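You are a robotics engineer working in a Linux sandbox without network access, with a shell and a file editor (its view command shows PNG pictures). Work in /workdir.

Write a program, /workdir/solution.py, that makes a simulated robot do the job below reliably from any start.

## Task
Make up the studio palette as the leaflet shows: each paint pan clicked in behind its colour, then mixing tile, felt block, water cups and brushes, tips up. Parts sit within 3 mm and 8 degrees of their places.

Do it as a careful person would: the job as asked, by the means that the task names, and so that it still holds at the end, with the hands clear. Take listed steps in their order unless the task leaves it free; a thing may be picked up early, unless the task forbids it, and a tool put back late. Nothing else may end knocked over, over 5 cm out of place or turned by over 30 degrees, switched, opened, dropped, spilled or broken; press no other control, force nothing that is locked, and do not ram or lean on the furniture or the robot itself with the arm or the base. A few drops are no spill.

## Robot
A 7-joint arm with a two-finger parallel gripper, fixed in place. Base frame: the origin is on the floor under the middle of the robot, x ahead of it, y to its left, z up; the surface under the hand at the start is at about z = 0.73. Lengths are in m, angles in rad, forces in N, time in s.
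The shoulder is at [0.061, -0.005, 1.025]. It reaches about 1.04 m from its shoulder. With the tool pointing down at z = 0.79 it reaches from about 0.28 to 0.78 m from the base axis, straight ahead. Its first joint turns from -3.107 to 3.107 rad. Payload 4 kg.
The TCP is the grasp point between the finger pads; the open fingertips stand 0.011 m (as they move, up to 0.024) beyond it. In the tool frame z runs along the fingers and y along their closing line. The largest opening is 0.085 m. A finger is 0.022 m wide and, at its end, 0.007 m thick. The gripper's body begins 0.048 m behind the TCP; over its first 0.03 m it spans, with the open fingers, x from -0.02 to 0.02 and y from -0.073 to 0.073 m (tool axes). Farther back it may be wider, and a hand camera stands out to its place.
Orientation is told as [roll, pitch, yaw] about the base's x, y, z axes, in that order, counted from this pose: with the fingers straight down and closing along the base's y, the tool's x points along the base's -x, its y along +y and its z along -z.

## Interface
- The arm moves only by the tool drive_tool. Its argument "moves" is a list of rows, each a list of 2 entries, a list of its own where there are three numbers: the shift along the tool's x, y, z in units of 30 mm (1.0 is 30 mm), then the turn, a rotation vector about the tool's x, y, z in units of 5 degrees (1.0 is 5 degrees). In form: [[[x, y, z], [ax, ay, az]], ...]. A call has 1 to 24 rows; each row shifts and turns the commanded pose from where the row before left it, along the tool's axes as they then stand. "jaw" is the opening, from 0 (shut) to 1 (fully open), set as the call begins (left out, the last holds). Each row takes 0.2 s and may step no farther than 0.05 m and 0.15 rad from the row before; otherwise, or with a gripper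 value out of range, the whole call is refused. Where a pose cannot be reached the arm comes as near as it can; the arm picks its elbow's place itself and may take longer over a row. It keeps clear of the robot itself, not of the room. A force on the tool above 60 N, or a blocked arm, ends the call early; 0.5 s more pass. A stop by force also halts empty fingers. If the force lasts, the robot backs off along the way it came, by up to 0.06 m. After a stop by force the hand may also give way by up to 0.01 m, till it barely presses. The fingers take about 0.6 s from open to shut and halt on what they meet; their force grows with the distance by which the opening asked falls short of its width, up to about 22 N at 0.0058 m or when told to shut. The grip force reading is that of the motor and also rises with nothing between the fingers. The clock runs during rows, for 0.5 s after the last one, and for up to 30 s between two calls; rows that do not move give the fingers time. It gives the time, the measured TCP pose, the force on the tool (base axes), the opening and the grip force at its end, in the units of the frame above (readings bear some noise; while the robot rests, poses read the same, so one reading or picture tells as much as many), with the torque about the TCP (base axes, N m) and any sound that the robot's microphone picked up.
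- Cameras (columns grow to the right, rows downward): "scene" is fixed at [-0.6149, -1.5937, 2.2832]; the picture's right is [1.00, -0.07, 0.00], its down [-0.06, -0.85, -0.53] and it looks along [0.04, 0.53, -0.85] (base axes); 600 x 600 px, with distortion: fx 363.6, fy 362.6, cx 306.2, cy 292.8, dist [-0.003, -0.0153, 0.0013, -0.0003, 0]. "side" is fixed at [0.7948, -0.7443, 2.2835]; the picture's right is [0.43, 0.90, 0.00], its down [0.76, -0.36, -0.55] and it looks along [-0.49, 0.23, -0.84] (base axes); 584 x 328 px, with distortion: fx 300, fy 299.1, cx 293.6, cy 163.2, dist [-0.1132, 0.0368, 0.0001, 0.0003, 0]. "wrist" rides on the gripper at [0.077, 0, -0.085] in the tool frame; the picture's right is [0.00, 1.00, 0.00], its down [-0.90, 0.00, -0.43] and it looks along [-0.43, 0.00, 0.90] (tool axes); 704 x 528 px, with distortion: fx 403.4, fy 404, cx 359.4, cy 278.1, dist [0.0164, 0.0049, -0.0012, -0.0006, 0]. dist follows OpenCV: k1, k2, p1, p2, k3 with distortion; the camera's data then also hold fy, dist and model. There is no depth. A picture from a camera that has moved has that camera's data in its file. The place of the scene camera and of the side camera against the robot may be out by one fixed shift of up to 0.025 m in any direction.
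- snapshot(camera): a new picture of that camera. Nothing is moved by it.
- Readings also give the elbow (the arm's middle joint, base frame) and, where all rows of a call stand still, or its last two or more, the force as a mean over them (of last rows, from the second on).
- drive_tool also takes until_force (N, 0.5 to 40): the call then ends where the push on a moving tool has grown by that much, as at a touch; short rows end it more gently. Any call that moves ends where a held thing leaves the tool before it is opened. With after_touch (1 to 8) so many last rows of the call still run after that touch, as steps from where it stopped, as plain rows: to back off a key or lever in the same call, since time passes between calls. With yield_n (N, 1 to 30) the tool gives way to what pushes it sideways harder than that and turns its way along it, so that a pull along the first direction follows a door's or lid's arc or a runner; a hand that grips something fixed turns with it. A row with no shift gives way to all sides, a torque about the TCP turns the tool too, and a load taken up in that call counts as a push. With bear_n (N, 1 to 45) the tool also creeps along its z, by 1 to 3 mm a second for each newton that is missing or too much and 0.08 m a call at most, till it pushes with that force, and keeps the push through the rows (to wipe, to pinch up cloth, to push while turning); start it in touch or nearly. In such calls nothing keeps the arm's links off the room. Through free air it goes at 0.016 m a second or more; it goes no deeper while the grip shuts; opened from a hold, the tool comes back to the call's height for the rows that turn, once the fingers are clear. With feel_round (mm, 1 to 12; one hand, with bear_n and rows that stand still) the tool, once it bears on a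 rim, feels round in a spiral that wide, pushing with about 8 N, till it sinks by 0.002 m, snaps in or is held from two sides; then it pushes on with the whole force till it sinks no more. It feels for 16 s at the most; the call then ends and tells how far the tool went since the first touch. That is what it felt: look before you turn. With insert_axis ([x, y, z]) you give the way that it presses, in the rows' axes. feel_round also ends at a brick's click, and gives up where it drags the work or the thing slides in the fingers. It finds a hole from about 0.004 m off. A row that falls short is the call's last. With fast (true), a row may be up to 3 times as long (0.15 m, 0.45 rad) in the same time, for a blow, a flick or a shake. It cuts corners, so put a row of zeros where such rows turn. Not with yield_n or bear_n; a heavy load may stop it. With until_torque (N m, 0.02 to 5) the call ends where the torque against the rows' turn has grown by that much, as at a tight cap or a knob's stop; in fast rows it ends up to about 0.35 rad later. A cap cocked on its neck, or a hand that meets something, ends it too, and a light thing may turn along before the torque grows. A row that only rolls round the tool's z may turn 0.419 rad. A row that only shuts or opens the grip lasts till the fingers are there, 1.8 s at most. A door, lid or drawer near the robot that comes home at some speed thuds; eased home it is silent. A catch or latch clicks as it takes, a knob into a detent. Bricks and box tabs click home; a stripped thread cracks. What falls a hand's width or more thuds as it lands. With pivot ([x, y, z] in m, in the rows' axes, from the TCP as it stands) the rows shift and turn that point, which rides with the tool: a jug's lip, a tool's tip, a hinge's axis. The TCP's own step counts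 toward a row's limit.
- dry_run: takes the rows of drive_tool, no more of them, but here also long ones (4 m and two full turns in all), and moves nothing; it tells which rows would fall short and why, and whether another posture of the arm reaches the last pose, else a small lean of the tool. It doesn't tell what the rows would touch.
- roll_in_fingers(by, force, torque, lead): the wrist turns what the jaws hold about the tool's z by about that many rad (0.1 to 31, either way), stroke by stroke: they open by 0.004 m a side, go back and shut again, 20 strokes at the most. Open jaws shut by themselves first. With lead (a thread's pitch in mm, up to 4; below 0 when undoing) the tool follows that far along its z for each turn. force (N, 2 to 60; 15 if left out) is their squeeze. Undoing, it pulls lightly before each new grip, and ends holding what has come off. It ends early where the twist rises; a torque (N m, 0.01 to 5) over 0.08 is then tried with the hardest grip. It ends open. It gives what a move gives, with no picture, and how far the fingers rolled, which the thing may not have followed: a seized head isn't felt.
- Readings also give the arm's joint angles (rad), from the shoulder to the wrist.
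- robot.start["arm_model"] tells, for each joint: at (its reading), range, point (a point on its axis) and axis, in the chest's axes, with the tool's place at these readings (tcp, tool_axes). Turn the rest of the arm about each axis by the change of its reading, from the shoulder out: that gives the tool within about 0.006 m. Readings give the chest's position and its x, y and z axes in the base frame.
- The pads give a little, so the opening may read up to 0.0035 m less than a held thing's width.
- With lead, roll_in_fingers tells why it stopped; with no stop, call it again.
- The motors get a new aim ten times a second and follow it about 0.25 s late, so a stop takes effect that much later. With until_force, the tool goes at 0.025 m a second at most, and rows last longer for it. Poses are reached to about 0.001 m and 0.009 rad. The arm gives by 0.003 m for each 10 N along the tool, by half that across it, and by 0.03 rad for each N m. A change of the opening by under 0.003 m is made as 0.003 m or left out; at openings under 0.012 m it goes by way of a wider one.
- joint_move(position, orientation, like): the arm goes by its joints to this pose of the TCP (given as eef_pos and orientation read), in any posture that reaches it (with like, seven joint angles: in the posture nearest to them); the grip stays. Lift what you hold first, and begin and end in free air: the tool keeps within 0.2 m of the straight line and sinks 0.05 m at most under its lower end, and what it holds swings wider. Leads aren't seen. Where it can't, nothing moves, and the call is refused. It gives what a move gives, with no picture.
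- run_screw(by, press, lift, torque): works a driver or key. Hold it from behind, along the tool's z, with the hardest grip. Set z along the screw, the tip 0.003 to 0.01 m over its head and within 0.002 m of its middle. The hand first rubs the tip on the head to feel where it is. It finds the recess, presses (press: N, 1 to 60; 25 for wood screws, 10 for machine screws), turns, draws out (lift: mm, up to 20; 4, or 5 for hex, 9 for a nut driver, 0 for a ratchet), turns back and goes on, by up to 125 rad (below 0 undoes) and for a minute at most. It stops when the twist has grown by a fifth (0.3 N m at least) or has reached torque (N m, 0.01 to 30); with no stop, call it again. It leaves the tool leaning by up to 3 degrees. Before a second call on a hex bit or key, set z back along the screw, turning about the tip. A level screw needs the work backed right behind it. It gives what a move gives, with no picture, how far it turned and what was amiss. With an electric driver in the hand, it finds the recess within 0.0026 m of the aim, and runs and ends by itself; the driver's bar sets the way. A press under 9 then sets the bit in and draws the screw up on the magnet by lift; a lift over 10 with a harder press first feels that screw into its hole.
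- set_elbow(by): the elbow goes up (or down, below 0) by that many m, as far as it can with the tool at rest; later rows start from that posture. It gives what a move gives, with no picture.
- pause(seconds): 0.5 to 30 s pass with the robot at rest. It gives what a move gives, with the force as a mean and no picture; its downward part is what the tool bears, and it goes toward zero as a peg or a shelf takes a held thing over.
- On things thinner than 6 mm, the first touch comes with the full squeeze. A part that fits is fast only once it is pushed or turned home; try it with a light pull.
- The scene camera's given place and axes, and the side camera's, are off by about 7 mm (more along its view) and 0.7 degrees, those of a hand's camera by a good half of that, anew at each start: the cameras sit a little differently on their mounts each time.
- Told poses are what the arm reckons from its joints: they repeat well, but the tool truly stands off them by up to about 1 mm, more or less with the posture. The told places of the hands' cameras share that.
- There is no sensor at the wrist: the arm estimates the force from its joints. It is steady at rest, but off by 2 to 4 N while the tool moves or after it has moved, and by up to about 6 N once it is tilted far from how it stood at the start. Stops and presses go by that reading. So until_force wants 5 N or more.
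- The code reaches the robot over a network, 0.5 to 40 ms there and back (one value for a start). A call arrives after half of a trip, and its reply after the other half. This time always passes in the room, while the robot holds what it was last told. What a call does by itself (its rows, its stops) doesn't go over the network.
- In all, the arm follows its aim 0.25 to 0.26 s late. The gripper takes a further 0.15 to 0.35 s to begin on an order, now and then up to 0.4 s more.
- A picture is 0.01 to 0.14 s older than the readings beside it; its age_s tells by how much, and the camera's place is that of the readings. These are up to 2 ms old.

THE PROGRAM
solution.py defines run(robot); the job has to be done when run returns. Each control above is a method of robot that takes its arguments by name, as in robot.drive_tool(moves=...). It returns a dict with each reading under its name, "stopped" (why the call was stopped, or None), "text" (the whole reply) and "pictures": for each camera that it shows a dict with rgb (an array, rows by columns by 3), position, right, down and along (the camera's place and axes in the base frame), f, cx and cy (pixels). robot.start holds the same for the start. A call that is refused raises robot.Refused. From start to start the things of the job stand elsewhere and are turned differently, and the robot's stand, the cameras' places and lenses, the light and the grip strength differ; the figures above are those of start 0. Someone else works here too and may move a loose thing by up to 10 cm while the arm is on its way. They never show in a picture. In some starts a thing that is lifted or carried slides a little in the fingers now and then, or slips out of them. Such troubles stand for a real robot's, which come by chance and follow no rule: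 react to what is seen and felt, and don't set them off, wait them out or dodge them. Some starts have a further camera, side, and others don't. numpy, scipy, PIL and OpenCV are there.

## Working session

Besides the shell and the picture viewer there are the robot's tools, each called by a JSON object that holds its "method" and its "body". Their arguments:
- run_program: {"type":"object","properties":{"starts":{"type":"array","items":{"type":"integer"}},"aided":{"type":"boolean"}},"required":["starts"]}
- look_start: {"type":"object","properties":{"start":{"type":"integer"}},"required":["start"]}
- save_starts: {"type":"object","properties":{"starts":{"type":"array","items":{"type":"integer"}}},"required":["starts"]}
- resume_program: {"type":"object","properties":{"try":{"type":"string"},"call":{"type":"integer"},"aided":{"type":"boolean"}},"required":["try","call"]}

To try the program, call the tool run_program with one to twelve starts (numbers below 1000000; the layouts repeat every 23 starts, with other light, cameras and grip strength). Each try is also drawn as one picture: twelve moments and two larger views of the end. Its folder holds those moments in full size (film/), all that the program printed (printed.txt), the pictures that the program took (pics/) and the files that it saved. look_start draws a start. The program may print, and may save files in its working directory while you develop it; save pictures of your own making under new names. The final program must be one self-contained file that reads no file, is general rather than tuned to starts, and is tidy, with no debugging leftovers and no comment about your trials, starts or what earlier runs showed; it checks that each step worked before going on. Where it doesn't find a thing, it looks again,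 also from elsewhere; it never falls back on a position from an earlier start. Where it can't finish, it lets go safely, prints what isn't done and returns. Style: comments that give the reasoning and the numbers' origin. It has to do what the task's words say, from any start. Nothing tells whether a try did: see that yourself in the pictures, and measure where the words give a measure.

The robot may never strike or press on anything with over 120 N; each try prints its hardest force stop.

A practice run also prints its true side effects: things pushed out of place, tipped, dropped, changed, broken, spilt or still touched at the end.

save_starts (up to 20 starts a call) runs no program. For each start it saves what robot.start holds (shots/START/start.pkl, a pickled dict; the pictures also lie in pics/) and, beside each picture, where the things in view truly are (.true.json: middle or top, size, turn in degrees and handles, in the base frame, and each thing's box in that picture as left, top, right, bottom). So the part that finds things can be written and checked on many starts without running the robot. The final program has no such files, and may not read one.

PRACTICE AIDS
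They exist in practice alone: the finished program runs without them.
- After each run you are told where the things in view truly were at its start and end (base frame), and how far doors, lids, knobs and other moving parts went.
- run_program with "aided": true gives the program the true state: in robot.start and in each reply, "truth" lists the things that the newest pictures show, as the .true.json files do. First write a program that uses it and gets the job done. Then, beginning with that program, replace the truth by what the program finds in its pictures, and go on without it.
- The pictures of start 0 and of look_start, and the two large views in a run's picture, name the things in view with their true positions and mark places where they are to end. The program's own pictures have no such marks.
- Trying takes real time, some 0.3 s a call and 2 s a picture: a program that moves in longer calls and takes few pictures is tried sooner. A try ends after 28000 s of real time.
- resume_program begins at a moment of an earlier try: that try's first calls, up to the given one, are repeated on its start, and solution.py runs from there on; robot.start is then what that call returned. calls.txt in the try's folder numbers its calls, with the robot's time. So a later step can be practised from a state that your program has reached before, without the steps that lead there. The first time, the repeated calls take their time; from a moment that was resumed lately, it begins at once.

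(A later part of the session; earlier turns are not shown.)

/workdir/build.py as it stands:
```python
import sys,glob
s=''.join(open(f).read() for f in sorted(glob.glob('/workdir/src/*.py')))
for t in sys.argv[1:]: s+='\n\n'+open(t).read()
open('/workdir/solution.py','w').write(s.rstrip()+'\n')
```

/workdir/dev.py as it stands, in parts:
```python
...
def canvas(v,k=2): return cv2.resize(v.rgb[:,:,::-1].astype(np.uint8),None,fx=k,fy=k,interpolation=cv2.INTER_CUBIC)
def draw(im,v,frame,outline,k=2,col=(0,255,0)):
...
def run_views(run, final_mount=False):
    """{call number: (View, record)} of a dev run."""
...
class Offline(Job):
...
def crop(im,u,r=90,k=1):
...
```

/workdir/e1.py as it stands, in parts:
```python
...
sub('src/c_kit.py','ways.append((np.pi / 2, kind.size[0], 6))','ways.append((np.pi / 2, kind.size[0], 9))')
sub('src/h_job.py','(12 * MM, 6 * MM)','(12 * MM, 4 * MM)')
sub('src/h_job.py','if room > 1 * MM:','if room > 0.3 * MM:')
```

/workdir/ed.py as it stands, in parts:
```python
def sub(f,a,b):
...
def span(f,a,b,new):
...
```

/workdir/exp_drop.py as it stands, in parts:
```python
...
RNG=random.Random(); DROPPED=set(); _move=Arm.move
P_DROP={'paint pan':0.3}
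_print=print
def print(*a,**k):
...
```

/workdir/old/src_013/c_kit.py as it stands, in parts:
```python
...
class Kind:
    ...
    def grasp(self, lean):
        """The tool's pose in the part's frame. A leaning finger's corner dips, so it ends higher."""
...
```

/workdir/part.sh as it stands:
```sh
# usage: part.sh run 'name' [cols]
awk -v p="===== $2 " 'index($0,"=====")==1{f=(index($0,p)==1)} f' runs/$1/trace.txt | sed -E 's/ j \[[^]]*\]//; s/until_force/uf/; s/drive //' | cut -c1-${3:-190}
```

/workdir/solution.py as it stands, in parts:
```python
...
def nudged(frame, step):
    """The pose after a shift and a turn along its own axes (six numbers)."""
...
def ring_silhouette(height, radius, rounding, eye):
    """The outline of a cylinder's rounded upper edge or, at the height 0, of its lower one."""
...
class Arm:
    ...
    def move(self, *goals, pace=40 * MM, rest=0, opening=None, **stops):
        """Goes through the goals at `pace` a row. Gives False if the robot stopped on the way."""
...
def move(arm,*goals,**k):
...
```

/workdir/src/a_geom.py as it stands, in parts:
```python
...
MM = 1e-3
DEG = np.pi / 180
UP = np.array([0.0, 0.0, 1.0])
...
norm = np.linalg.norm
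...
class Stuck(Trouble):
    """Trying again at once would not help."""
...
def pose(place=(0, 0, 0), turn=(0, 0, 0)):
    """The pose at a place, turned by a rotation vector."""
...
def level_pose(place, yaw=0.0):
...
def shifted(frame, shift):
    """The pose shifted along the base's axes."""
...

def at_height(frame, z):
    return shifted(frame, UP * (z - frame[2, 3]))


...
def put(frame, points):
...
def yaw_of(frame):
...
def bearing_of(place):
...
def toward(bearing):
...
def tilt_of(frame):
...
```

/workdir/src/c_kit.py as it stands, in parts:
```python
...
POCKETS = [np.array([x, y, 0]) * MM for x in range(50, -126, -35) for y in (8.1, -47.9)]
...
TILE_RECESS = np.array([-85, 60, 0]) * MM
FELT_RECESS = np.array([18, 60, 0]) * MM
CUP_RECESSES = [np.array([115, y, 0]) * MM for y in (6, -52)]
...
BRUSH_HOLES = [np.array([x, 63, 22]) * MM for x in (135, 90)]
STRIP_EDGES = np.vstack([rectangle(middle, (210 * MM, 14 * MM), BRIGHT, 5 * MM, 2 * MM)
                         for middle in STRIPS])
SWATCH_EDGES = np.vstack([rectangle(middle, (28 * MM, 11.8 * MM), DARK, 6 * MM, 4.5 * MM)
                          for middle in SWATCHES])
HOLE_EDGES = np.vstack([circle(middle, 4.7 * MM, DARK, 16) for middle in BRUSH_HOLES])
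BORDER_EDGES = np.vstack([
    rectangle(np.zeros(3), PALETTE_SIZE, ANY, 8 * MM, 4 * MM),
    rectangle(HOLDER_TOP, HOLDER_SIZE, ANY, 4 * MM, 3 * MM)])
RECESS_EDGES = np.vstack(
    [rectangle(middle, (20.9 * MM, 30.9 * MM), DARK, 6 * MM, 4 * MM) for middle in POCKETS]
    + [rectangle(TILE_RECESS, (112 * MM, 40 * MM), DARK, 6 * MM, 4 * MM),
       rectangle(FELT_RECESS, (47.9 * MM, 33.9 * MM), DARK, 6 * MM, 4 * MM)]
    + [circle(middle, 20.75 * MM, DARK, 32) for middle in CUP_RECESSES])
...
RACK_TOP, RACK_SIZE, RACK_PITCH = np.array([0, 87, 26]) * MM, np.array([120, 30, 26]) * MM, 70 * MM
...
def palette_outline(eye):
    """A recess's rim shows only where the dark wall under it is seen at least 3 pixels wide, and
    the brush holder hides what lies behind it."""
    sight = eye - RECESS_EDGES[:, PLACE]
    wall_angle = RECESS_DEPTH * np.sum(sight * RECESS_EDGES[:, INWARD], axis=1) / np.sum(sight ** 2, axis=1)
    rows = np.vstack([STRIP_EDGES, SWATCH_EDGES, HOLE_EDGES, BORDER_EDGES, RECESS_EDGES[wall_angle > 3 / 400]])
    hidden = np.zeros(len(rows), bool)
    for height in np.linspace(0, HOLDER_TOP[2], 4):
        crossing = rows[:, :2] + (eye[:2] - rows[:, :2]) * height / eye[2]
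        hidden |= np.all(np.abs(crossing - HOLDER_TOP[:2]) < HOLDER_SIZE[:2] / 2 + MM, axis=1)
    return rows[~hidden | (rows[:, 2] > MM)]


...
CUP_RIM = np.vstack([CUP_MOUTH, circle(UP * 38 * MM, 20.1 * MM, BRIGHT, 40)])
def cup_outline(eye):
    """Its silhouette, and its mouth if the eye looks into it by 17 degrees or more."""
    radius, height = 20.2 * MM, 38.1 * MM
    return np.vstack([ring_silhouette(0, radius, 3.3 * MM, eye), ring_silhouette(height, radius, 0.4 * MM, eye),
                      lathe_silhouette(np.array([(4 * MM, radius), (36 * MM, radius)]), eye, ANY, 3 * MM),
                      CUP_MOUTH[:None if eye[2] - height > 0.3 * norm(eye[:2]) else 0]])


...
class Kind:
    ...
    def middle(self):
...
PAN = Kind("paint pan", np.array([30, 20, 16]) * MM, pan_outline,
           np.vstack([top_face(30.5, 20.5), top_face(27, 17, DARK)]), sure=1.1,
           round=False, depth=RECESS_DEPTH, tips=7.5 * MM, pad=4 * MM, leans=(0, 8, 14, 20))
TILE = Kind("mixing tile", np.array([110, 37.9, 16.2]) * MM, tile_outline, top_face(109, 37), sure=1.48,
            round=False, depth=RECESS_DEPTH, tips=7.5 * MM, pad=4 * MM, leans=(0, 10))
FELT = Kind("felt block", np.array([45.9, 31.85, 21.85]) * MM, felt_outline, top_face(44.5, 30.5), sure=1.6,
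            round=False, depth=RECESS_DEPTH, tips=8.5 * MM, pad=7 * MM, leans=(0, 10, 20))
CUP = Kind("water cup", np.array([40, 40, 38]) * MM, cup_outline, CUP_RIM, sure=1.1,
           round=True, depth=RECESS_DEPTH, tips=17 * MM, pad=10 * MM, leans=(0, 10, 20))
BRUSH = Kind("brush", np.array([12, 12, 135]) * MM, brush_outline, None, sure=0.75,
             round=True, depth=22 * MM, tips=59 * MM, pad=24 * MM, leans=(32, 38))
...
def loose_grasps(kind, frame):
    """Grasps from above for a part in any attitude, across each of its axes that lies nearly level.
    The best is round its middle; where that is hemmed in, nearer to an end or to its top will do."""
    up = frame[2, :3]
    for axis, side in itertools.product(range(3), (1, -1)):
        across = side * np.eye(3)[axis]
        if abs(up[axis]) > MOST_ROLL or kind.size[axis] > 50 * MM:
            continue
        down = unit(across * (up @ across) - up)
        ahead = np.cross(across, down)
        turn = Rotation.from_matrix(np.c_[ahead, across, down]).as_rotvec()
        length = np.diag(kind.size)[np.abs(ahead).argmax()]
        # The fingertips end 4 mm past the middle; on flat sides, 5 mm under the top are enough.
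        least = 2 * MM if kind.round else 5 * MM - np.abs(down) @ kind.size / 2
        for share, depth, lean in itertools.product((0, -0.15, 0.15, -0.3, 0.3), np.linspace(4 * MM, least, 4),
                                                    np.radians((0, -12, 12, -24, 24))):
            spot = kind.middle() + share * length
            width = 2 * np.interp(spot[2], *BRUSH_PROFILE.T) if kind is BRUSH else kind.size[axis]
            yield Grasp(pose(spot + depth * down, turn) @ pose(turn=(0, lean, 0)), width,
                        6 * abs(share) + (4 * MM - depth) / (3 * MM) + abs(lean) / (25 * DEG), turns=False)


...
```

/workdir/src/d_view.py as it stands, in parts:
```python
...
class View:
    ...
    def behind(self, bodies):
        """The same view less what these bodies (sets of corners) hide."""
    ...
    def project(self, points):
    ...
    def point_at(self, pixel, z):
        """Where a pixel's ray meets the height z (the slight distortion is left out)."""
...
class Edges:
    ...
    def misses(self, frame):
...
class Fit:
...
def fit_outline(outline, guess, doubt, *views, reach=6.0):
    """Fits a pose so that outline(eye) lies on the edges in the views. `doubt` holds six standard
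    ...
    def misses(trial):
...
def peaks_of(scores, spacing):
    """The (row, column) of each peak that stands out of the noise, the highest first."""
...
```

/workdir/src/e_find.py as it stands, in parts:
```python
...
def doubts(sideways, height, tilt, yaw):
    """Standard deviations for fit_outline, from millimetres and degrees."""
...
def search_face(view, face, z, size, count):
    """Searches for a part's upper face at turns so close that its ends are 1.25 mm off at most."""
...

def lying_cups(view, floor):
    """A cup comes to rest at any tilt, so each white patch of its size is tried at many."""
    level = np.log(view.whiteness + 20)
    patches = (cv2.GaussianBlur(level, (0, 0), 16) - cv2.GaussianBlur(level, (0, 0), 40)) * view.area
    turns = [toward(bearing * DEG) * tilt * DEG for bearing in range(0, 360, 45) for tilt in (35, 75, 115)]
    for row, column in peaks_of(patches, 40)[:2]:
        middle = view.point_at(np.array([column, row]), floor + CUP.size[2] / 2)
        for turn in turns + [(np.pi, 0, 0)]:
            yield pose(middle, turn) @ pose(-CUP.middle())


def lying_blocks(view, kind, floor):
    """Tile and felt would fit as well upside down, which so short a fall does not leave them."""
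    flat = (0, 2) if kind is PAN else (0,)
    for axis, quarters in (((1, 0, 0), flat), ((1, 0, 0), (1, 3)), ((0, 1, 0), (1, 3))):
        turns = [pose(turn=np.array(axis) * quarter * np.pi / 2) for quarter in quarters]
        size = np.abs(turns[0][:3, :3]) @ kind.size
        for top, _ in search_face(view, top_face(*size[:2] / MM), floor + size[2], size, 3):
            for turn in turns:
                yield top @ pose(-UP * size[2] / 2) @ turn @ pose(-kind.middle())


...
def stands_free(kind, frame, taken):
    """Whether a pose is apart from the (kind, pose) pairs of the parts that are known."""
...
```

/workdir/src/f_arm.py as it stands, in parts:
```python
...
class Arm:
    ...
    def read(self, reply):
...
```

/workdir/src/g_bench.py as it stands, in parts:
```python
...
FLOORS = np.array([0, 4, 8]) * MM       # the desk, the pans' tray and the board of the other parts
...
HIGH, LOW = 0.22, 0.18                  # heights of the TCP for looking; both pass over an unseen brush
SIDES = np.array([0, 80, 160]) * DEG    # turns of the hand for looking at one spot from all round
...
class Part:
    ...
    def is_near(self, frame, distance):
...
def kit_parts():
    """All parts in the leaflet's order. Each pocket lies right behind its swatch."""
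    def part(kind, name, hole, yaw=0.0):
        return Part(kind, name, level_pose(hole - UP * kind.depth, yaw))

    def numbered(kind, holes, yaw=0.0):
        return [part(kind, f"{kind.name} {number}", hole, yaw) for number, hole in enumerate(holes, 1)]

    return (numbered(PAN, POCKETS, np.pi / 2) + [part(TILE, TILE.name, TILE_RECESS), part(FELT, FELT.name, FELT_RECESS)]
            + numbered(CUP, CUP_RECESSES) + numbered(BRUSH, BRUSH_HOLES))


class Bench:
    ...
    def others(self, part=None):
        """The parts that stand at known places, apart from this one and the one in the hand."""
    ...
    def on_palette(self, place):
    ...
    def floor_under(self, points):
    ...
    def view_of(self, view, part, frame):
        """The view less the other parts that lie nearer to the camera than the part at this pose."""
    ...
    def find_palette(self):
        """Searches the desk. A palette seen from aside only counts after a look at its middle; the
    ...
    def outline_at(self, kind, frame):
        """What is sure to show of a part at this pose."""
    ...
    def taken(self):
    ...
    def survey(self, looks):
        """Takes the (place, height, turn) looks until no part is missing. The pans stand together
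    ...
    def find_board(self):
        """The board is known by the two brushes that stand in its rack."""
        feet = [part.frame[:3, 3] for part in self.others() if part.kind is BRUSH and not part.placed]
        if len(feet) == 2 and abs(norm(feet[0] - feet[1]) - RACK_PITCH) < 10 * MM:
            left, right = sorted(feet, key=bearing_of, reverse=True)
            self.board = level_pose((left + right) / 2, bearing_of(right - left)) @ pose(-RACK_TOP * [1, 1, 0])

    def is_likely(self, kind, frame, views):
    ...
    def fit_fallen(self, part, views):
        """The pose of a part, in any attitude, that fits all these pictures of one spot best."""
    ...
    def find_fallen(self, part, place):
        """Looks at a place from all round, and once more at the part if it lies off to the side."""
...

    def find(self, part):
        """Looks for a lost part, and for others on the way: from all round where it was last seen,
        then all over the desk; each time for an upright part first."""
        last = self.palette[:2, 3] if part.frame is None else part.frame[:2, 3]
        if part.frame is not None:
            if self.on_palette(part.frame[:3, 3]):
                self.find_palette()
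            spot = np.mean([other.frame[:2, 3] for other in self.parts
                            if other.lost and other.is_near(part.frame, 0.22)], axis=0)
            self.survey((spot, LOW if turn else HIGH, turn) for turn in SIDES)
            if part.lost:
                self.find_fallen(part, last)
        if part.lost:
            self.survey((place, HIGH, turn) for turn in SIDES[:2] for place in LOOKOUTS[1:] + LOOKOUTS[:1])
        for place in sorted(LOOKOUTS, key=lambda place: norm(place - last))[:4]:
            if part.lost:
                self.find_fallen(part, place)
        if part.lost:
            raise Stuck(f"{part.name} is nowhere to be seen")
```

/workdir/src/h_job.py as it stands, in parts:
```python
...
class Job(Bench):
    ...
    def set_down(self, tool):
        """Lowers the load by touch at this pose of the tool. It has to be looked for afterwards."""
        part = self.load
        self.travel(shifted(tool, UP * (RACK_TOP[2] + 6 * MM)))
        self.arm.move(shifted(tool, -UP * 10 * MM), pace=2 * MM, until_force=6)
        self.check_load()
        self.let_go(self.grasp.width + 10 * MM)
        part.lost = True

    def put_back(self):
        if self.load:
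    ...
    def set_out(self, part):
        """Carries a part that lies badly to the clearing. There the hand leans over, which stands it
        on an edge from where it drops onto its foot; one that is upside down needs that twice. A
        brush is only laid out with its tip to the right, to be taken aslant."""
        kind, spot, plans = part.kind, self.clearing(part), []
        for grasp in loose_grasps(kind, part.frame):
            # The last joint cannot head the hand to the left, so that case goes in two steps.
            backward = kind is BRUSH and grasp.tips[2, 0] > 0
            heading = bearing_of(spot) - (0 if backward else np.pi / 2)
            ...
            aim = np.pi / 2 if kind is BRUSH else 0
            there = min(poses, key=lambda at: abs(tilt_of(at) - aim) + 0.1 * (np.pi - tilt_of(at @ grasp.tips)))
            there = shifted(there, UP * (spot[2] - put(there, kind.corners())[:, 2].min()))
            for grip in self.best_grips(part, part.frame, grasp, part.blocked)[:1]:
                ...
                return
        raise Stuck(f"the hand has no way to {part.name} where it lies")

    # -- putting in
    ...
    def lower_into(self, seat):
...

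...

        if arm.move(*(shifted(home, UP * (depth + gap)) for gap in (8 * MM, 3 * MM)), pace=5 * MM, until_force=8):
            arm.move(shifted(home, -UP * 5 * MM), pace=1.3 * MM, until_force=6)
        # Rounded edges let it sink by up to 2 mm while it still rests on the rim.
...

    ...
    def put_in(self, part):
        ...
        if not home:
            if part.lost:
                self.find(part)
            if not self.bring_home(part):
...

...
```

```bash
cd /workdir && cat dev.py; cat t33.py; cat ed.py
```

```text
import glob, json, pickle, numpy as np, cv2
def load_src():
    return ''.join(open(f).read() for f in sorted(glob.glob('/workdir/src/*.py')))
exec(compile(load_src(),'core','exec'))
from mont import mont
R0=np.diag([-1.,1,-1])
def tool_from(r):
    T=np.eye(4); T[:3,:3]=Rotation.from_euler('xyz',r['orientation']).as_matrix()@R0; T[:3,3]=r['eef_pos']; return T
def start_view(s,mount=np.eye(4)):
    d=pickle.load(open(f'/workdir/shots/{s}/start.pkl','rb'))
    return View(d['pictures']['wrist'],mount,tool_from(d),d['grip_width'])
def truth(s):
    T={}
    for c in ['scene','wrist','side']:
        try:
            for t in json.load(open(f'/workdir/shots/{s}/pics/000_{c}.true.json'))['things']: T[(t['name'],tuple(t['centre']))]=t
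        except FileNotFoundError: pass
    return list(T.values())
def canvas(v,k=2): return cv2.resize(v.rgb[:,:,::-1].astype(np.uint8),None,fx=k,fy=k,interpolation=cv2.INTER_CUBIC)
def draw(im,v,frame,outline,k=2,col=(0,255,0)):
    e=v.find_edges(frame,outline,2)
    if not len(e.found): return
    px=v.project(put(frame,e.places)); good=e.found&(np.abs(e.misses(frame))<1)
    for u,g in zip(px,good):
        cv2.circle(im,tuple(int(a) for a in np.clip((u+0.5)*k*8-4,-1e5,1e5)),8,col if g else (0,0,255),-1,cv2.LINE_AA,3)
def run_views(run, final_mount=False):
    """{call number: (View, record)} of a dev run."""
    out={}; R=pickle.load(open(f'/workdir/runs/{run}/views.pkl','rb'))
    pics=sorted(f for f in glob.glob(f'/workdir/runs/{run}/pics/*_wrist.png') if not f.endswith('000_wrist.png'))
    for rec,f in zip(R,pics):
        p=json.load(open(f[:-3]+'json')); p['rgb']=cv2.imread(f)[:,:,::-1]
        out[rec['n']]=(View(p,R[-1]['mount'] if final_mount else rec['mount'],rec['tool'],rec['opening']),rec)
    return out
def bgr(v): return np.ascontiguousarray(v.rgb[:,:,::-1].astype(np.uint8))
class Offline(Job):
    def __init__(s,rec):
        s.desk=rec['desk']; s.palette=rec['palette']; s.mount=rec['mount']; s.parts=kit_parts(); s.held=rec['held']
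        for p,(f,l,pl,c) in zip(s.parts,rec['parts']): p.frame,p.lost,p.placed,p.tone=f,l,pl,c
        s.load=next((p for p in s.parts if p.name==rec['load']),None)
        s.depth_error=0.0; s.board=rec.get("board"); s.grasp=Grasp(*rec['grasp']) if rec.get('grasp') else (next(upright_grasps(s.load.kind)) if s.load else None)
        s.arm=Arm.__new__(Arm); s.arm.tool=s.arm.aim=rec['tool']; s.arm.opening=rec['opening']
def load_case(f):
    c=pickle.load(open(f,'rb')); views=[]
    for rec,fn in zip(c['recs'],c['files']):
        p=json.load(open(fn[:-3]+'json')); p['rgb']=cv2.imread(fn)[:,:,::-1]
        views.append(View(p,rec['mount'],rec['tool'],rec['opening']))
    J=Offline(c['recs'][-1]); part=next(p for p in J.parts if p.name==c['name'])
    for p,(fr,l,pl,_) in zip(J.parts,c['after']['parts']):
        if p is not part and p.lost and not l and c['after']['n']>c['recs'][-1]['n']: p.frame,p.lost=fr,False
    key={'paint':'pan','mixing':'tile','felt':'felt','water':'cup','brush':'brush'}[part.name.split()[0]]
    if key=='pan': key='yellow orange red pink purple blue teal green brown black ochre silver'.split()[int(part.name.split()[-1])-1]
    T={}
    for rec in c['recs']:
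        for t in rec['truth']:
            if key in t['name'] and not any(norm(put(J.frame_of(o),o.kind.middle())-t['centre'])<8*MM for o in J.others() if o.kind is part.kind): T[tuple(np.round(t['centre'],2))]=t
    return J,part,views,list(T.values())
def crop(im,u,r=90,k=1):
    im=cv2.copyMakeBorder(im,2*r*k,2*r*k,2*r*k,2*r*k,cv2.BORDER_CONSTANT); x,y=np.clip(u*k,0,[im.shape[1]-4*r*k,im.shape[0]-4*r*k]).astype(int)+2*r*k
    return im[y-r*k:y+r*k,x-r*k:x+r*k]
import sys
from dev import *
V=run_views(sys.argv[1]); ims=[]
for n in map(int,sys.argv[2:]):
    v,rec=V[n]; J=Offline(rec)
    f=J.fit_palette(v,J.palette,doubts(2,1,0.3,0.7)); print(n,f.agreement,f.in_view)
    bodies=[put(J.palette@p.seat,p.kind.corners()) if p.placed else J.body_of(p) for p in J.parts if not p.lost]
    im=canvas(v); draw(im,v.behind(bodies),f.frame,palette_outline); ims.append(im)
cv2.imwrite('v/a.png',cv2.resize(np.hstack(ims),None,fx=1/len(ims)**0.5,fy=1/len(ims)**0.5,interpolation=cv2.INTER_AREA))
def sub(f,a,b):
    f='/workdir/'+f; s=open(f).read(); assert s.count(a)==1,(f,a,s.count(a)); open(f,'w').write(s.replace(a,b))
def span(f,a,b,new):
    f='/workdir/'+f; s=open(f).read(); i=s.index(a); j=s.index(b,i); open(f,'w').write(s[:i]+new+s[j:])
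```

```bash
cd /workdir && bash part.sh 023_start30013 'water cup 2' 170 | grep -v -E '^  #[0-9]+ t' | sed -n 1,60p
```

```text
===== water cup 2 real 1540s
plan ('lean', 0.0, 'w', 40.0, 'turn', -30.0, 52.0, 0.2)
  #635 PICTURE
TROUBLE water cup 2 is not where it was seen d=[1.8, 1.3, -0.6, 29.2, 4.7, -30.8] ag 0.24 iv 1.00 [0.92, 0.89, 0.41, 0.37, 0.42, 0.34, 0.41, 0.27, 0.27, 0.54, 0.23, 0.21,
===== water cup 2 real 1546s
survey for 3
  #638 PICTURE
part water cup 2 ok ([648.9, -166.2, 738.4], 0.7, 0.1) TRUE water cup [0.649, -0.166, 0.757] -96.0 0 [0.738, 0.776]
part brush 1 ok ([703.3, -170.2, 738.4], 0.7, 0.2) TRUE mop brush [0.703, -0.17, 0.805] -90.0 0 [0.738, 0.873]
part brush 2 ok ([703.4, -240.3, 738.3], 0.3, 0.2) TRUE mop brush [0.703, -0.24, 0.805] -90.0 0 [0.738, 0.873]
plan ('lean', 10.0, 'w', 40.0, 'turn', -30.0, 52.0, 0.1)
  #643 PICTURE
locate ([648.6, -166.1, 738.6], -29.3, 0.1) moved [-0.3, -0.0, 0.2, -0.5, 0.4, 0.0] [0.85, 0.47, 0.55, 0.84, 0.84] TRUE water cup [0.649, -0.166, 0.757] -96.0 0 [0.738, 0
DROP water cup 2 3 9
TROUBLE water cup 2 is no longer between the fingers d=[-0.1, -0.0, 0.2, -0.3, -0.4, -3.8] ag 0.84 iv 1.00 [0.29, 0.41, 0.36, 0.33, 0.33, 0.27, 0.25, 0.96, 0.1, 0.92, 0.1
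===== water cup 2 real 1571s
survey for 1
  #653 PICTURE
  #656 PICTURE
part water cup 2 ok ([512.4, -101.5, 738.3], -2.7, 0.1) TRUE water cup [0.513, -0.112, 0.756] -108.0 34 [0.726, 0.785]
plan ('lean', 0.0, 'w', 40.0, 'turn', -100.0, 52.0, 0.7)
  #661 PICTURE
TROUBLE water cup 2 is not where it was seen d=[3.2, 0.0, -3.7, -71.6, -16.4, -35.8] ag 0.25 iv 1.00 [0.64, 0.69, 0.49, 0.45, 0.46, 0.49, 0.49, 0.46, 0.48, 0.47, 0.24, 0.
===== water cup 2 real 1585s
survey for 2
  #664 PICTURE
  #666 PICTURE
  #668 PICTURE
  #671 PICTURE
  #673 PICTURE
part water cup 2 LOST ([512.4, -101.5, 738.3], -2.7, 0.1) TRUE water cup [0.513, -0.112, 0.756] -108.0 34 [0.726, 0.785]
part brush 1 ok ([703.0, -169.7, 738.3], 0.9, 0.2) TRUE mop brush [0.703, -0.17, 0.805] -90.0 0 [0.738, 0.873]
  #675 PICTURE
  #677 PICTURE
  #679 PICTURE
fallen water cup 2 True ([512.4, -101.5, 738.3], -2.7, 0.1) [0.9, 0.83, 0.83, 0.82, 0.81, 0.81] TRUE water cup [0.513, -0.112, 0.756] -108.0 34 [0.726, 0.785]
survey for 1
  #683 PICTURE
  #685 PICTURE
  #687 PICTURE
  #689 PICTURE
  #691 PICTURE
  #693 PICTURE
  #695 PICTURE
  #697 PICTURE
part water cup 2 ok ([513.4, -103.9, 734.4], -2.3, 0.1) TRUE water cup [0.513, -0.112, 0.756] -108.0 34 [0.726, 0.785]
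plan ('lean', 0.0, 'w', 40.0, 'turn', -100.0, 52.0, 0.7)
  #702 PICTURE
TROUBLE water cup 2 is not where it was seen d=[4.6, 0.7, -2.5, -65.3, -136.3, -204.0] ag 0.40 iv 1.00 [0.55, 0.51, 0.47, 0.45, 0.47, 0.45, 0.47, 0.47, 0.48, 0.39, 0.29, 
===== water cup 2 real 1686s
survey for 2
  #705 PICTURE
  #707 PICTURE
  #709 PICTURE
  #712 PICTURE
  #714 PICTURE
part water cup 2 LOST ([513.4, -103.9, 734.4], -2.3, 0.1) TRUE water cup [0.513, -0.112, 0.756] -108.0 34 [0.726, 0.785]
part brush 1 ok ([703.0, -170.2, 738.3], 1.2, 0.2) TRUE mop brush [0.703, -0.17, 0.805] -90.0 0 [0.738, 0.873]
  #716 PICTURE
  #718 PICTURE
```

```bash
cd /workdir && cat > t35.py <<'E'
import sys
from dev import *
V=run_views('023_start30013'); ns=[675,677,679]
views=[V[n][0] for n in ns]; J=Offline(V[679][1]); part=next(p for p in J.parts if p.name=='water cup 2')
print(J.palette[:3,3],yaw_of(J.palette)/DEG,J.board[:3,3],yaw_of(J.board)/DEG)
ol=J.is_likely
def il(kind,frame,views):
    r=ol(kind,frame,views); m=put(frame,[kind.middle()])
    print(r,np.round(m[0]*1e3,1),round(tilt_of(frame)/DEG),'floor',J.floor_under(m),stands_free(kind,frame,J.taken())); return r
J.is_likely=il
f=J.fit_fallen(part,views); print(f.agreement,f.in_view)
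ims=[]
for v in views:
    im=canvas(v); 
    if f.frame is not None: draw(im,v,f.frame,CUP.outline)
    ims.append(crop(im,v.project(np.array([0.513,-0.112,0.756])),120,2))
cv2.imwrite('v/a.png',np.hstack(ims))
E
timeout 300 python t35.py 2>&1 | head -30
```

```text
[0.54128925 0.07091213 0.75040426] -103.37684297992318 [ 0.61620858 -0.20554636  0.73833671] -89.62822346234317
True [771.6 164.6 771.6] 36 floor [0.73040426] True
0.41369581010293344 0.5865384615384616
```

View /workdir/v/a.png

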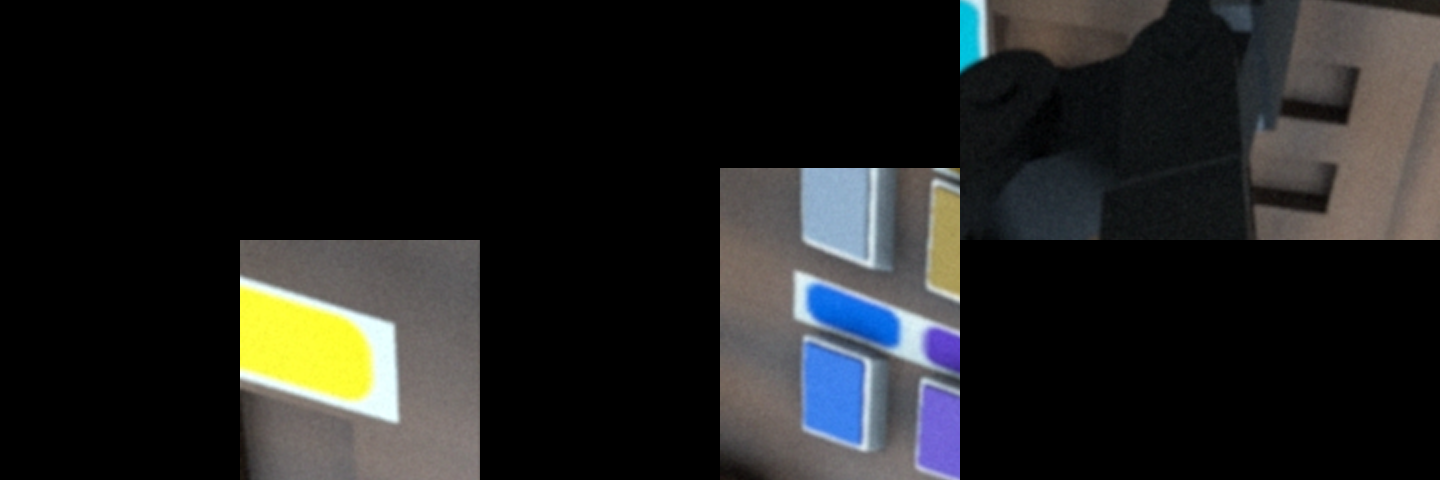

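```bash
cd /workdir && ls runs/023_start30013/pics | grep wrist.png | wc -l; ls runs/023_start30013/pics | grep wrist.png | tr '\n' ' ' | cut -c1-1500
```

```text
292
000_wrist.png 005_wrist.png 008_wrist.png 011_wrist.png 014_wrist.png 018_wrist.png 023_wrist.png 026_wrist.png 029_wrist.png 031_wrist.png 037_wrist.png 044_wrist.png 055_wrist.png 066_wrist.png 078_wrist.png 081_wrist.png 085_wrist.png 087_wrist.png 090_wrist.png 092_wrist.png 094_wrist.png 1000_wrist.png 1002_wrist.png 100_wrist.png 1022_wrist.png 1033_wrist.png 1036_wrist.png 1038_wrist.png 1040_wrist.png 1042_wrist.png 1044_wrist.png 1048_wrist.png 1054_wrist.png 1060_wrist.png 1064_wrist.png 1072_wrist.png 1077_wrist.png 107_wrist.png 1087_wrist.png 1090_wrist.png 1092_wrist.png 1094_wrist.png 1096_wrist.png 1098_wrist.png 1102_wrist.png 1113_wrist.png 1116_wrist.png 1119_wrist.png 1121_wrist.png 1123_wrist.png 1125_wrist.png 1137_wrist.png 1148_wrist.png 114_wrist.png 1151_wrist.png 1153_wrist.png 1155_wrist.png 1157_wrist.png 1159_wrist.png 1163_wrist.png 1169_wrist.png 1177_wrist.png 1180_wrist.png 1183_wrist.png 1188_wrist.png 1191_wrist.png 1194_wrist.png 1199_wrist.png 1202_wrist.png 1205_wrist.png 1210_wrist.png 1213_wrist.png 1216_wrist.png 1221_wrist.png 1224_wrist.png 1227_wrist.png 1232_wrist.png 1235_wrist.png 1238_wrist.png 1243_wrist.png 1246_wrist.png 1249_wrist.png 124_wrist.png 1254_wrist.png 1257_wrist.png 1261_wrist.png 1266_wrist.png 135_wrist.png 139_wrist.png 142_wrist.png 144_wrist.png 147_wrist.png 149_wrist.png 151_wrist.png 156_wrist.png 168_wrist.png 172_wrist.png 174_wrist.png 176_wrist.png 178_wrist.png 181_wrist.png 187_wrist.png 199_wrist.
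```

```bash
cd /workdir && python - <<'E'
from ed import *
sub('dev.py',"""if not f.endswith('000_wrist.png'))""","""if not f.endswith('/000_wrist.png')); pics.sort(key=lambda f:int(f.split('/')[-1].split('_')[0]))""")
E
timeout 300 python t35.py 2>&1 | head -30
```

```text
[0.54128925 0.07091213 0.75040426] -103.37684297992318 [ 0.61620858 -0.20554636  0.73833671] -89.62822346234317
True [ 513.8 -105.   752.6] 5 floor [0.73040426] True
0.3974760203417634 1.0
```

View /workdir/v/a.png

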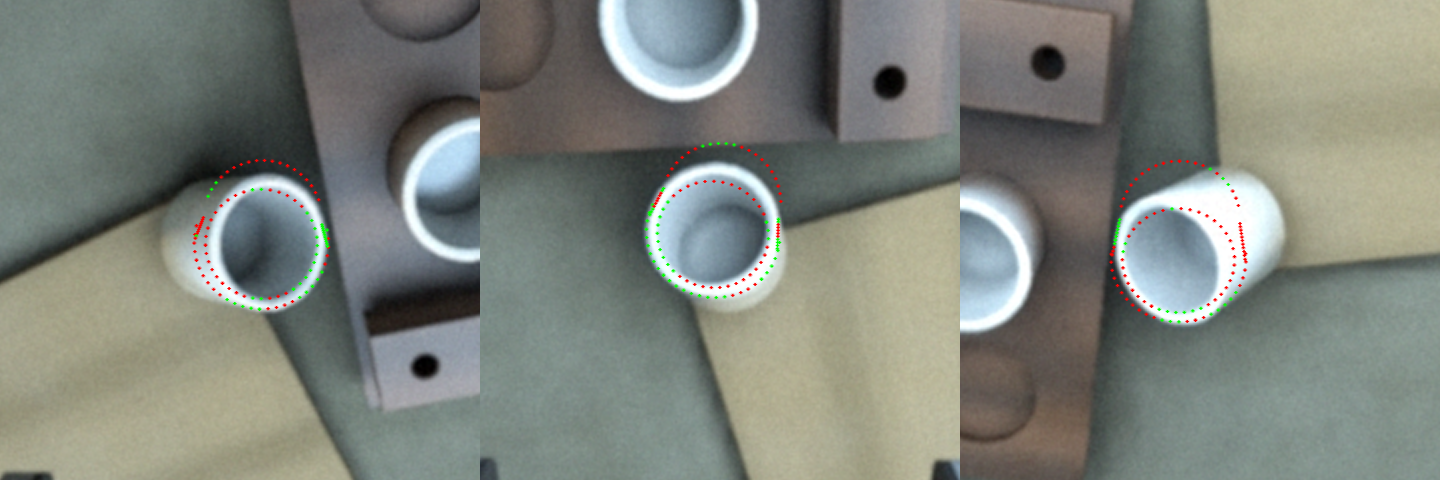

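```bash
cd /workdir && cat > t36.py <<'E'
import sys
from dev import *
V=run_views('023_start30013'); ns=[675,677,679]
views=[V[n][0] for n in ns]; J=Offline(V[679][1]); part=next(p for p in J.parts if p.name=='water cup 2')
for view in views:
    floor=J.desk+FLOORS[1]
    v=view.behind(b for b in map(J.body_of,J.others()) if b[:,2].max()>floor+3*MM)
    level = np.log(v.whiteness + 20)
    patches = (cv2.GaussianBlur(level, (0, 0), 16) - cv2.GaussianBlur(level, (0, 0), 40)) * v.area
    print([(np.round(v.point_at(np.array([c,r]),floor+0.019)*1e3).tolist(),round(float(patches[r,c]),2)) for r,c in peaks_of(patches,40)[:5]])
    fits=[(fit_outline(J.outline_at(CUP,g),g,doubts(6,6,10,10),*(J.view_of(e,part,g) for e in views),reach=10)) for g in lying_cups(v,floor)]
    fits.sort(key=lambda f:-f.agreement*min(2*f.in_view,1))
    for f in fits[:3]: print('   ',round(f.agreement,2),round(f.in_view,2),np.round(put(f.frame,CUP.middle())*1e3),round(tilt_of(f.frame)/DEG))
E
timeout 300 python t36.py 2>&1 | head -30
```

```text
[([775.0, -120.0, 753.0], 0.35), ([790.0, 74.0, 753.0], 0.33), ([706.0, -322.0, 753.0], 0.31), ([580.0, -347.0, 753.0], 0.3), ([727.0, -218.0, 753.0], 0.26)]
    0.59 0.33 [ 774. -127.  756.] 39
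    0.59 0.33 [ 775. -127.  756.] 38
    0.54 0.24 [ 770. -120.  761.] 127
[([726.0, -222.0, 753.0], 0.33), ([547.0, -425.0, 753.0], 0.26), ([462.0, 34.0, 753.0], 0.23), ([655.0, -318.0, 753.0], 0.22), ([321.0, -351.0, 753.0], 0.2)]
    0.5 0.33 [ 713. -204.  765.] 43
    0.46 0.33 [ 713. -204.  765.] 43
    0.41 0.34 [ 716. -211.  761.] 127
[([518.0, -122.0, 753.0], 0.33), ([536.0, 99.0, 753.0], 0.2), ([265.0, -167.0, 753.0], 0.16), ([462.0, 43.0, 753.0], 0.14), ([280.0, 15.0, 753.0], 0.14)]
    0.4 1.0 [ 516. -116.  750.] 116
    0.37 1.0 [ 517. -119.  751.] 167
    0.36 1.0 [ 518. -118.  753.] 74
```

```bash
cd /workdir && cp -r src old/src_023 && grep -n "turned_about" src/*.py; python - <<'E'
from ed import *
span('src/e_find.py','def lying_cups','def lying_blocks','''def lying_cups(view, floor):
    """A cup comes to rest at any tilt. One that only leans still shows its rim as a ring; for the
    other tilts each white patch of its size is tried."""
    axes = [toward(bearing * DEG) for bearing in range(0, 360, 45)]
    for (rim, _), axis in itertools.product(search_face(view, CUP_RIM, floor + CUP.size[2], CUP.size, 2), axes):
        yield rim @ pose(turn=axis * 30 * DEG) @ pose(-UP * CUP.size[2])
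    level = np.log(view.whiteness + 20)
    patches = (cv2.GaussianBlur(level, (0, 0), 16) - cv2.GaussianBlur(level, (0, 0), 40)) * view.area
    for row, column in peaks_of(patches, 40)[:2]:
        middle = view.point_at(np.array([column, row]), floor + CUP.size[2] / 2)
        for turn in [axis * tilt * DEG for axis in axes for tilt in (75, 115)] + [(np.pi, 0, 0)]:
            yield pose(middle, turn) @ pose(-CUP.middle())


''')
E
timeout 300 python t35.py 2>&1 | head; ls cases | head -50; cat t26.py
```

```text
src/a_geom.py:47:def turned_about(frame, point, turn):
[0.54128925 0.07091213 0.75040426] -103.37684297992318 [ 0.61620858 -0.20554636  0.73833671] -89.62822346234317
True [ 512.8 -112.4  756.5] 34 floor [0.73040426] True
0.9244405732381651 1.0
018_start0_1003.pkl
018_start0_1031.pkl
018_start0_1070.pkl
018_start0_168.pkl
018_start0_261.pkl
018_start0_279.pkl
018_start0_296.pkl
018_start0_316.pkl
018_start0_448.pkl
018_start0_532.pkl
018_start0_634.pkl
018_start0_983.pkl
018_start10_139.pkl
018_start12_1005.pkl
018_start12_1024.pkl
018_start12_140.pkl
018_start12_162.pkl
018_start12_180.pkl
018_start12_199.pkl
018_start12_218.pkl
018_start12_237.pkl
018_start12_256.pkl
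018_start12_427.pkl
018_start12_472.pkl
018_start12_492.pkl
018_start12_716.pkl
018_start12_757.pkl
018_start12_882.pkl
018_start12_920.pkl
018_start12_940.pkl
018_start12_971.pkl
018_start1_133.pkl
018_start1_154.pkl
018_start1_175.pkl
018_start1_195.pkl
018_start1_216.pkl
018_start1_236.pkl
018_start1_566.pkl
018_start1_668.pkl
018_start1_762.pkl
018_start1_782.pkl
018_start1_810.pkl
018_start1_847.pkl
018_start1_867.pkl
018_start1_923.pkl
018_start1_944.pkl
018_start1_964.pkl
018_start1_985.pkl
018_start22_1097.pkl
018_start22_112.pkl
# collect the find_fallen cases (three views + state + truth) of harness runs into small pickles
import sys,re,os
from dev import *
os.makedirs('cases',exist_ok=True)
for run in sys.argv[1:]:
    R=pickle.load(open(f'runs/{run}/views.pkl','rb')); byn={r['n']:i for i,r in enumerate(R)}
    pics=sorted((f for f in glob.glob(f'runs/{run}/pics/*_wrist.png') if not f.endswith('/000_wrist.png')),key=lambda f:int(os.path.basename(f).split('_')[0]))
    if len(pics)!=len(R): print(run,'pics',len(pics),'recs',len(R))
    ns=[]; seen=set()
    for l in open(f'runs/{run}/trace.txt'):
        m=re.match(r'  #(\d+) PICTURE',l)
        if m: ns.append(int(m[1]))
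        if l.startswith('survey for'): ns=[]
        m=re.match(r'fallen (.*?) (True|False) \((\[.*?\])',l)
        if m and (m[1],m[3]) not in seen and byn[ns[-1]]<len(pics):
            seen.add((m[1],m[3])); i=byn[ns[-1]]
            after=R[min(i+1,len(R)-1)]
            pickle.dump(dict(name=m[1],line=l,files=[pics[byn[n]] for n in ns],recs=[R[byn[n]] for n in ns],after=after),open(f'cases/{run}_{ns[-1]}.pkl','wb'))
```

```bash
cd /workdir && cat t28.py; grep -i cup t28.out | cut -c1-200
```

```text
import sys,re,time
from dev import *
seen=[]; n=good=0
for f in sorted(glob.glob(sys.argv[2] if len(sys.argv)>2 else 'cases/*.pkl')):
    c=pickle.load(open(f,'rb'))
    if not re.search(sys.argv[1],c['name']): continue
    J,part,views,T=load_case(f)
    if not T: continue
    key=(f.split('_')[1],[np.round(t['centre'],2).tolist() for t in T])
    if key in seen or '018' in f and part.kind is PAN and 0: continue
    seen.append(key)
    if '018' in f:
        old=[np.array([x,y,0])*MM for y in (8.1,-47.9) for x in range(-125,51,35)]
        for p,o in zip(J.parts,old): p.seat=level_pose(o-UP*6*MM,np.pi/2)
    t0=time.time(); fit=J.fit_fallen(part,views[:3]); n+=1
    if fit.frame is None: print(f[6:-4],'none'); continue
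    mid=put(fit.frame,part.kind.middle()); t=min(T,key=lambda t:norm(mid-t['centre'])); err=norm(mid-t['centre'])/MM; dt=np.degrees(tilt_of(fit.frame))-t['tilt']
    ok=err<4 and abs(dt)<8 and fit.agreement>0.7; good+=ok
    if not ok or len(sys.argv)>3: print(f[6:-4],part.name,f'ag {fit.agreement:.2f} iv {fit.in_view:.2f} err {err:.1f} tilt {t["tilt"]} {dt:+.0f} {time.time()-t0:.0f}s',t['centre'],[int(v.shows(np.array([t['centre']]))[0]) for v in views[:3]],flush=True)
print(good,'of',n)
```

```bash
cd /workdir && timeout 500 python t28.py cup 'cases/*.pkl' v 2>&1 | tail -30
```

```text
018_start0_634 water cup 2 ag 0.95 iv 0.50 err 1.9 tilt 28 -0 64s [0.584, -0.127, 0.755] [0, 1, 0]
018_start1_668 water cup 2 ag 0.97 iv 0.67 err 1.4 tilt 30 -0 53s [0.529, -0.114, 0.755] [1, 0, 1]
018_start3_592 water cup 1 ag 0.91 iv 0.75 err 0.8 tilt 180 -1 56s [0.642, -0.268, 0.757] [1, 0, 1]
018_start7_1044 water cup 2 ag 0.85 iv 1.00 err 0.3 tilt 90 +2 58s [0.569, -0.114, 0.75] [1, 1, 1]
018_start8_595 water cup 1 ag 0.89 iv 1.00 err 1.6 tilt 64 -2 52s [0.542, -0.109, 0.755] [1, 1, 1]
5 of 5
```

```bash
cd /workdir && python - <<'E'
from ed import *
span('src/g_bench.py','    def find(self, part):','        if part.lost:\n            self.survey((place, HIGH','''    def find(self, part):
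        """Looks for a lost part, and for others on the way: from all round where it was last seen,
        then all over the desk; each time for an upright part first."""
        was = self.palette if part.frame is None else part.frame
        if part.frame is not None:
            if self.on_palette(was[:3, 3]):
                self.find_palette()
            spot = np.mean([other.frame[:2, 3] for other in self.parts
                            if other.lost and other.is_near(was, 0.22)], axis=0)
            self.survey((spot, LOW if turn else HIGH, turn) for turn in SIDES)
            # In one picture a part that leans, or stands higher, may pass for upright on the desk.
            # So at the very spot where it went astray, three pictures have to agree.
            part.lost |= part.is_near(was, 15 * MM)
            if part.lost:
                self.find_fallen(part, was[:2, 3])
''')
sub('src/g_bench.py','norm(place - last))[:4]','norm(place - was[:2, 3]))[:4]')
sub('src/h_job.py','''                return
        raise Stuck(f"the hand has no way to {part.name} where it lies")''','''                return
        part.lost = True
        raise Stuck(f"the hand has no way to {part.name} where it lies")''')
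span('src/a_geom.py','def turned_about','def at_height','')
E
cat src/*.py > /tmp/all.py; awk 'length>110{print FILENAME": "FNR": "length}' src/*.py; python -m pyflakes /tmp/all.py 2>&1 | head; python - <<'E'
import re,ast
s=open('/tmp/all.py').read()
t=ast.parse(s)
names=set()
for n in ast.walk(t):
    if isinstance(n,(ast.FunctionDef,ast.ClassDef)): names.add(n.name)
for n in t.body:
    if isinstance(n,ast.Assign):
        for x in ast.walk(n.targets[0]):
            if isinstance(x,ast.Name): names.add(x.id)
print([n for n in names if len(re.findall(r'\b'+n+r'\b',s))<2])
E
```

```text
src/c_kit.py: 49: 111
src/c_kit.py: 88: 112
src/c_kit.py: 277: 111
src/e_find.py: 53: 112
src/g_bench.py: 38: 120
src/g_bench.py: 364: 111
src/h_job.py: 178: 112
src/h_job.py: 248: 114
python3.13: No module named pyflakes
['run']
```

```bash
cd /workdir && python - <<'E'
from ed import *
sub('src/c_kit.py','''    rows = np.vstack([STRIP_EDGES, SWATCH_EDGES, HOLE_EDGES, BORDER_EDGES, RECESS_EDGES[wall_angle > 3 / 400]])
''','''    rims = RECESS_EDGES[wall_angle > 3 / 400]
    rows = np.vstack([STRIP_EDGES, SWATCH_EDGES, HOLE_EDGES, BORDER_EDGES, rims])
''')
sub('src/c_kit.py','''    return np.vstack([ring_silhouette(0, radius, 3.3 * MM, eye), ring_silhouette(height, radius, 0.4 * MM, eye),
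''','''    return np.vstack([ring_silhouette(0, radius, 3.3 * MM, eye),
                      ring_silhouette(height, radius, 0.4 * MM, eye),
''')
sub('src/c_kit.py','''        for share, depth, lean in itertools.product((0, -0.15, 0.15, -0.3, 0.3), np.linspace(4 * MM, least, 4),
                                                    np.radians((0, -12, 12, -24, 24))):
''','''        shares, leans = (0, -0.15, 0.15, -0.3, 0.3), np.radians((0, -12, 12, -24, 24))
        for share, depth, lean in itertools.product(shares, np.linspace(4 * MM, least, 4), leans):
''')
sub('src/e_find.py','''    for (rim, _), axis in itertools.product(search_face(view, CUP_RIM, floor + CUP.size[2], CUP.size, 2), axes):
        yield rim @ pose(turn=axis * 30 * DEG) @ pose(-UP * CUP.size[2])
''','''    for rim, _ in search_face(view, CUP_RIM, floor + CUP.size[2], CUP.size, 2):
        for axis in axes:
            yield rim @ pose(turn=axis * 30 * DEG) @ pose(-UP * CUP.size[2])
''')
sub('src/g_bench.py','''    return (numbered(PAN, POCKETS, np.pi / 2) + [part(TILE, TILE.name, TILE_RECESS), part(FELT, FELT.name, FELT_RECESS)]
            + numbered(CUP, CUP_RECESSES) + numbered(BRUSH, BRUSH_HOLES))
''','''    return [*numbered(PAN, POCKETS, np.pi / 2), part(TILE, TILE.name, TILE_RECESS),
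            part(FELT, FELT.name, FELT_RECESS), *numbered(CUP, CUP_RECESSES), *numbered(BRUSH, BRUSH_HOLES)]
''')
sub('src/g_bench.py','''            self.board = level_pose((left + right) / 2, bearing_of(right - left)) @ pose(-RACK_TOP * [1, 1, 0])
''','''            rack = level_pose((left + right) / 2, bearing_of(right - left))
            self.board = rack @ pose(-RACK_TOP * [1, 1, 0])
''')
sub('src/h_job.py','''            there = min(poses, key=lambda at: abs(tilt_of(at) - aim) + 0.1 * (np.pi - tilt_of(at @ grasp.tips)))
''','''            there = min(poses, key=lambda at: abs(tilt_of(at) - aim) - 0.1 * tilt_of(at @ grasp.tips))
''')
sub('src/h_job.py','''        if arm.move(*(shifted(home, UP * (depth + gap)) for gap in (8 * MM, 3 * MM)), pace=5 * MM, until_force=8):
''','''        approach = [shifted(home, UP * (depth + gap)) for gap in (8 * MM, 3 * MM)]
        if arm.move(*approach, pace=5 * MM, until_force=8):
''')
s=open('src/a_geom.py').read()
open('src/a_geom.py','w').write('''"""Makes up the studio palette: twelve paint pans, each clicked in behind the swatch of its colour,
then the mixing tile, the felt block, two water cups and two brushes with their tips up.

The places of the fixed cameras are known to centimetres only, so all is measured with the wrist
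camera, by fitting the outlines of the kit to the edges in its pictures. The camera is first
calibrated on the palette. Each part is looked at right before it is taken, again in the hand
together with its place, and once more when it is in; it is lowered by touch, and a pan has to be
heard to click. A part that was moved or has slipped out is searched for, and stood up if need be.
"""

'''+s)
E
awk 'length>110{print FILENAME": "FNR": "length}' src/*.py; python build.py; python -c "import solution"; grep -n -i -E "trial|start [0-9]|earlier|run [0-9]|debug|practice|truth" solution.py; wc solution.py
```

```text
633:    def misses(trial):
634:        return np.concatenate([edges.misses(nudged(guess, trial)) for edges in seen])
 1732 11093 85529 solution.py
```

```bash
cd /workdir && python - <<'E'
from ed import *
sub('src/d_view.py','''    def misses(trial):
        return np.concatenate([edges.misses(nudged(guess, trial)) for edges in seen])''','''    def misses(offset):
        return np.concatenate([edges.misses(nudged(guess, offset)) for edges in seen])''')
sub('exp_drop.py',"P_DROP={'paint pan':0.3}","P_DROP={'paint pan':0.15,'water cup':0.8,'brush':0.4}")
E
python build.py tail_dev.py exp_drop.py && python -c "import ast;ast.parse(open('solution.py').read())"
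```

```text
(no output)
```

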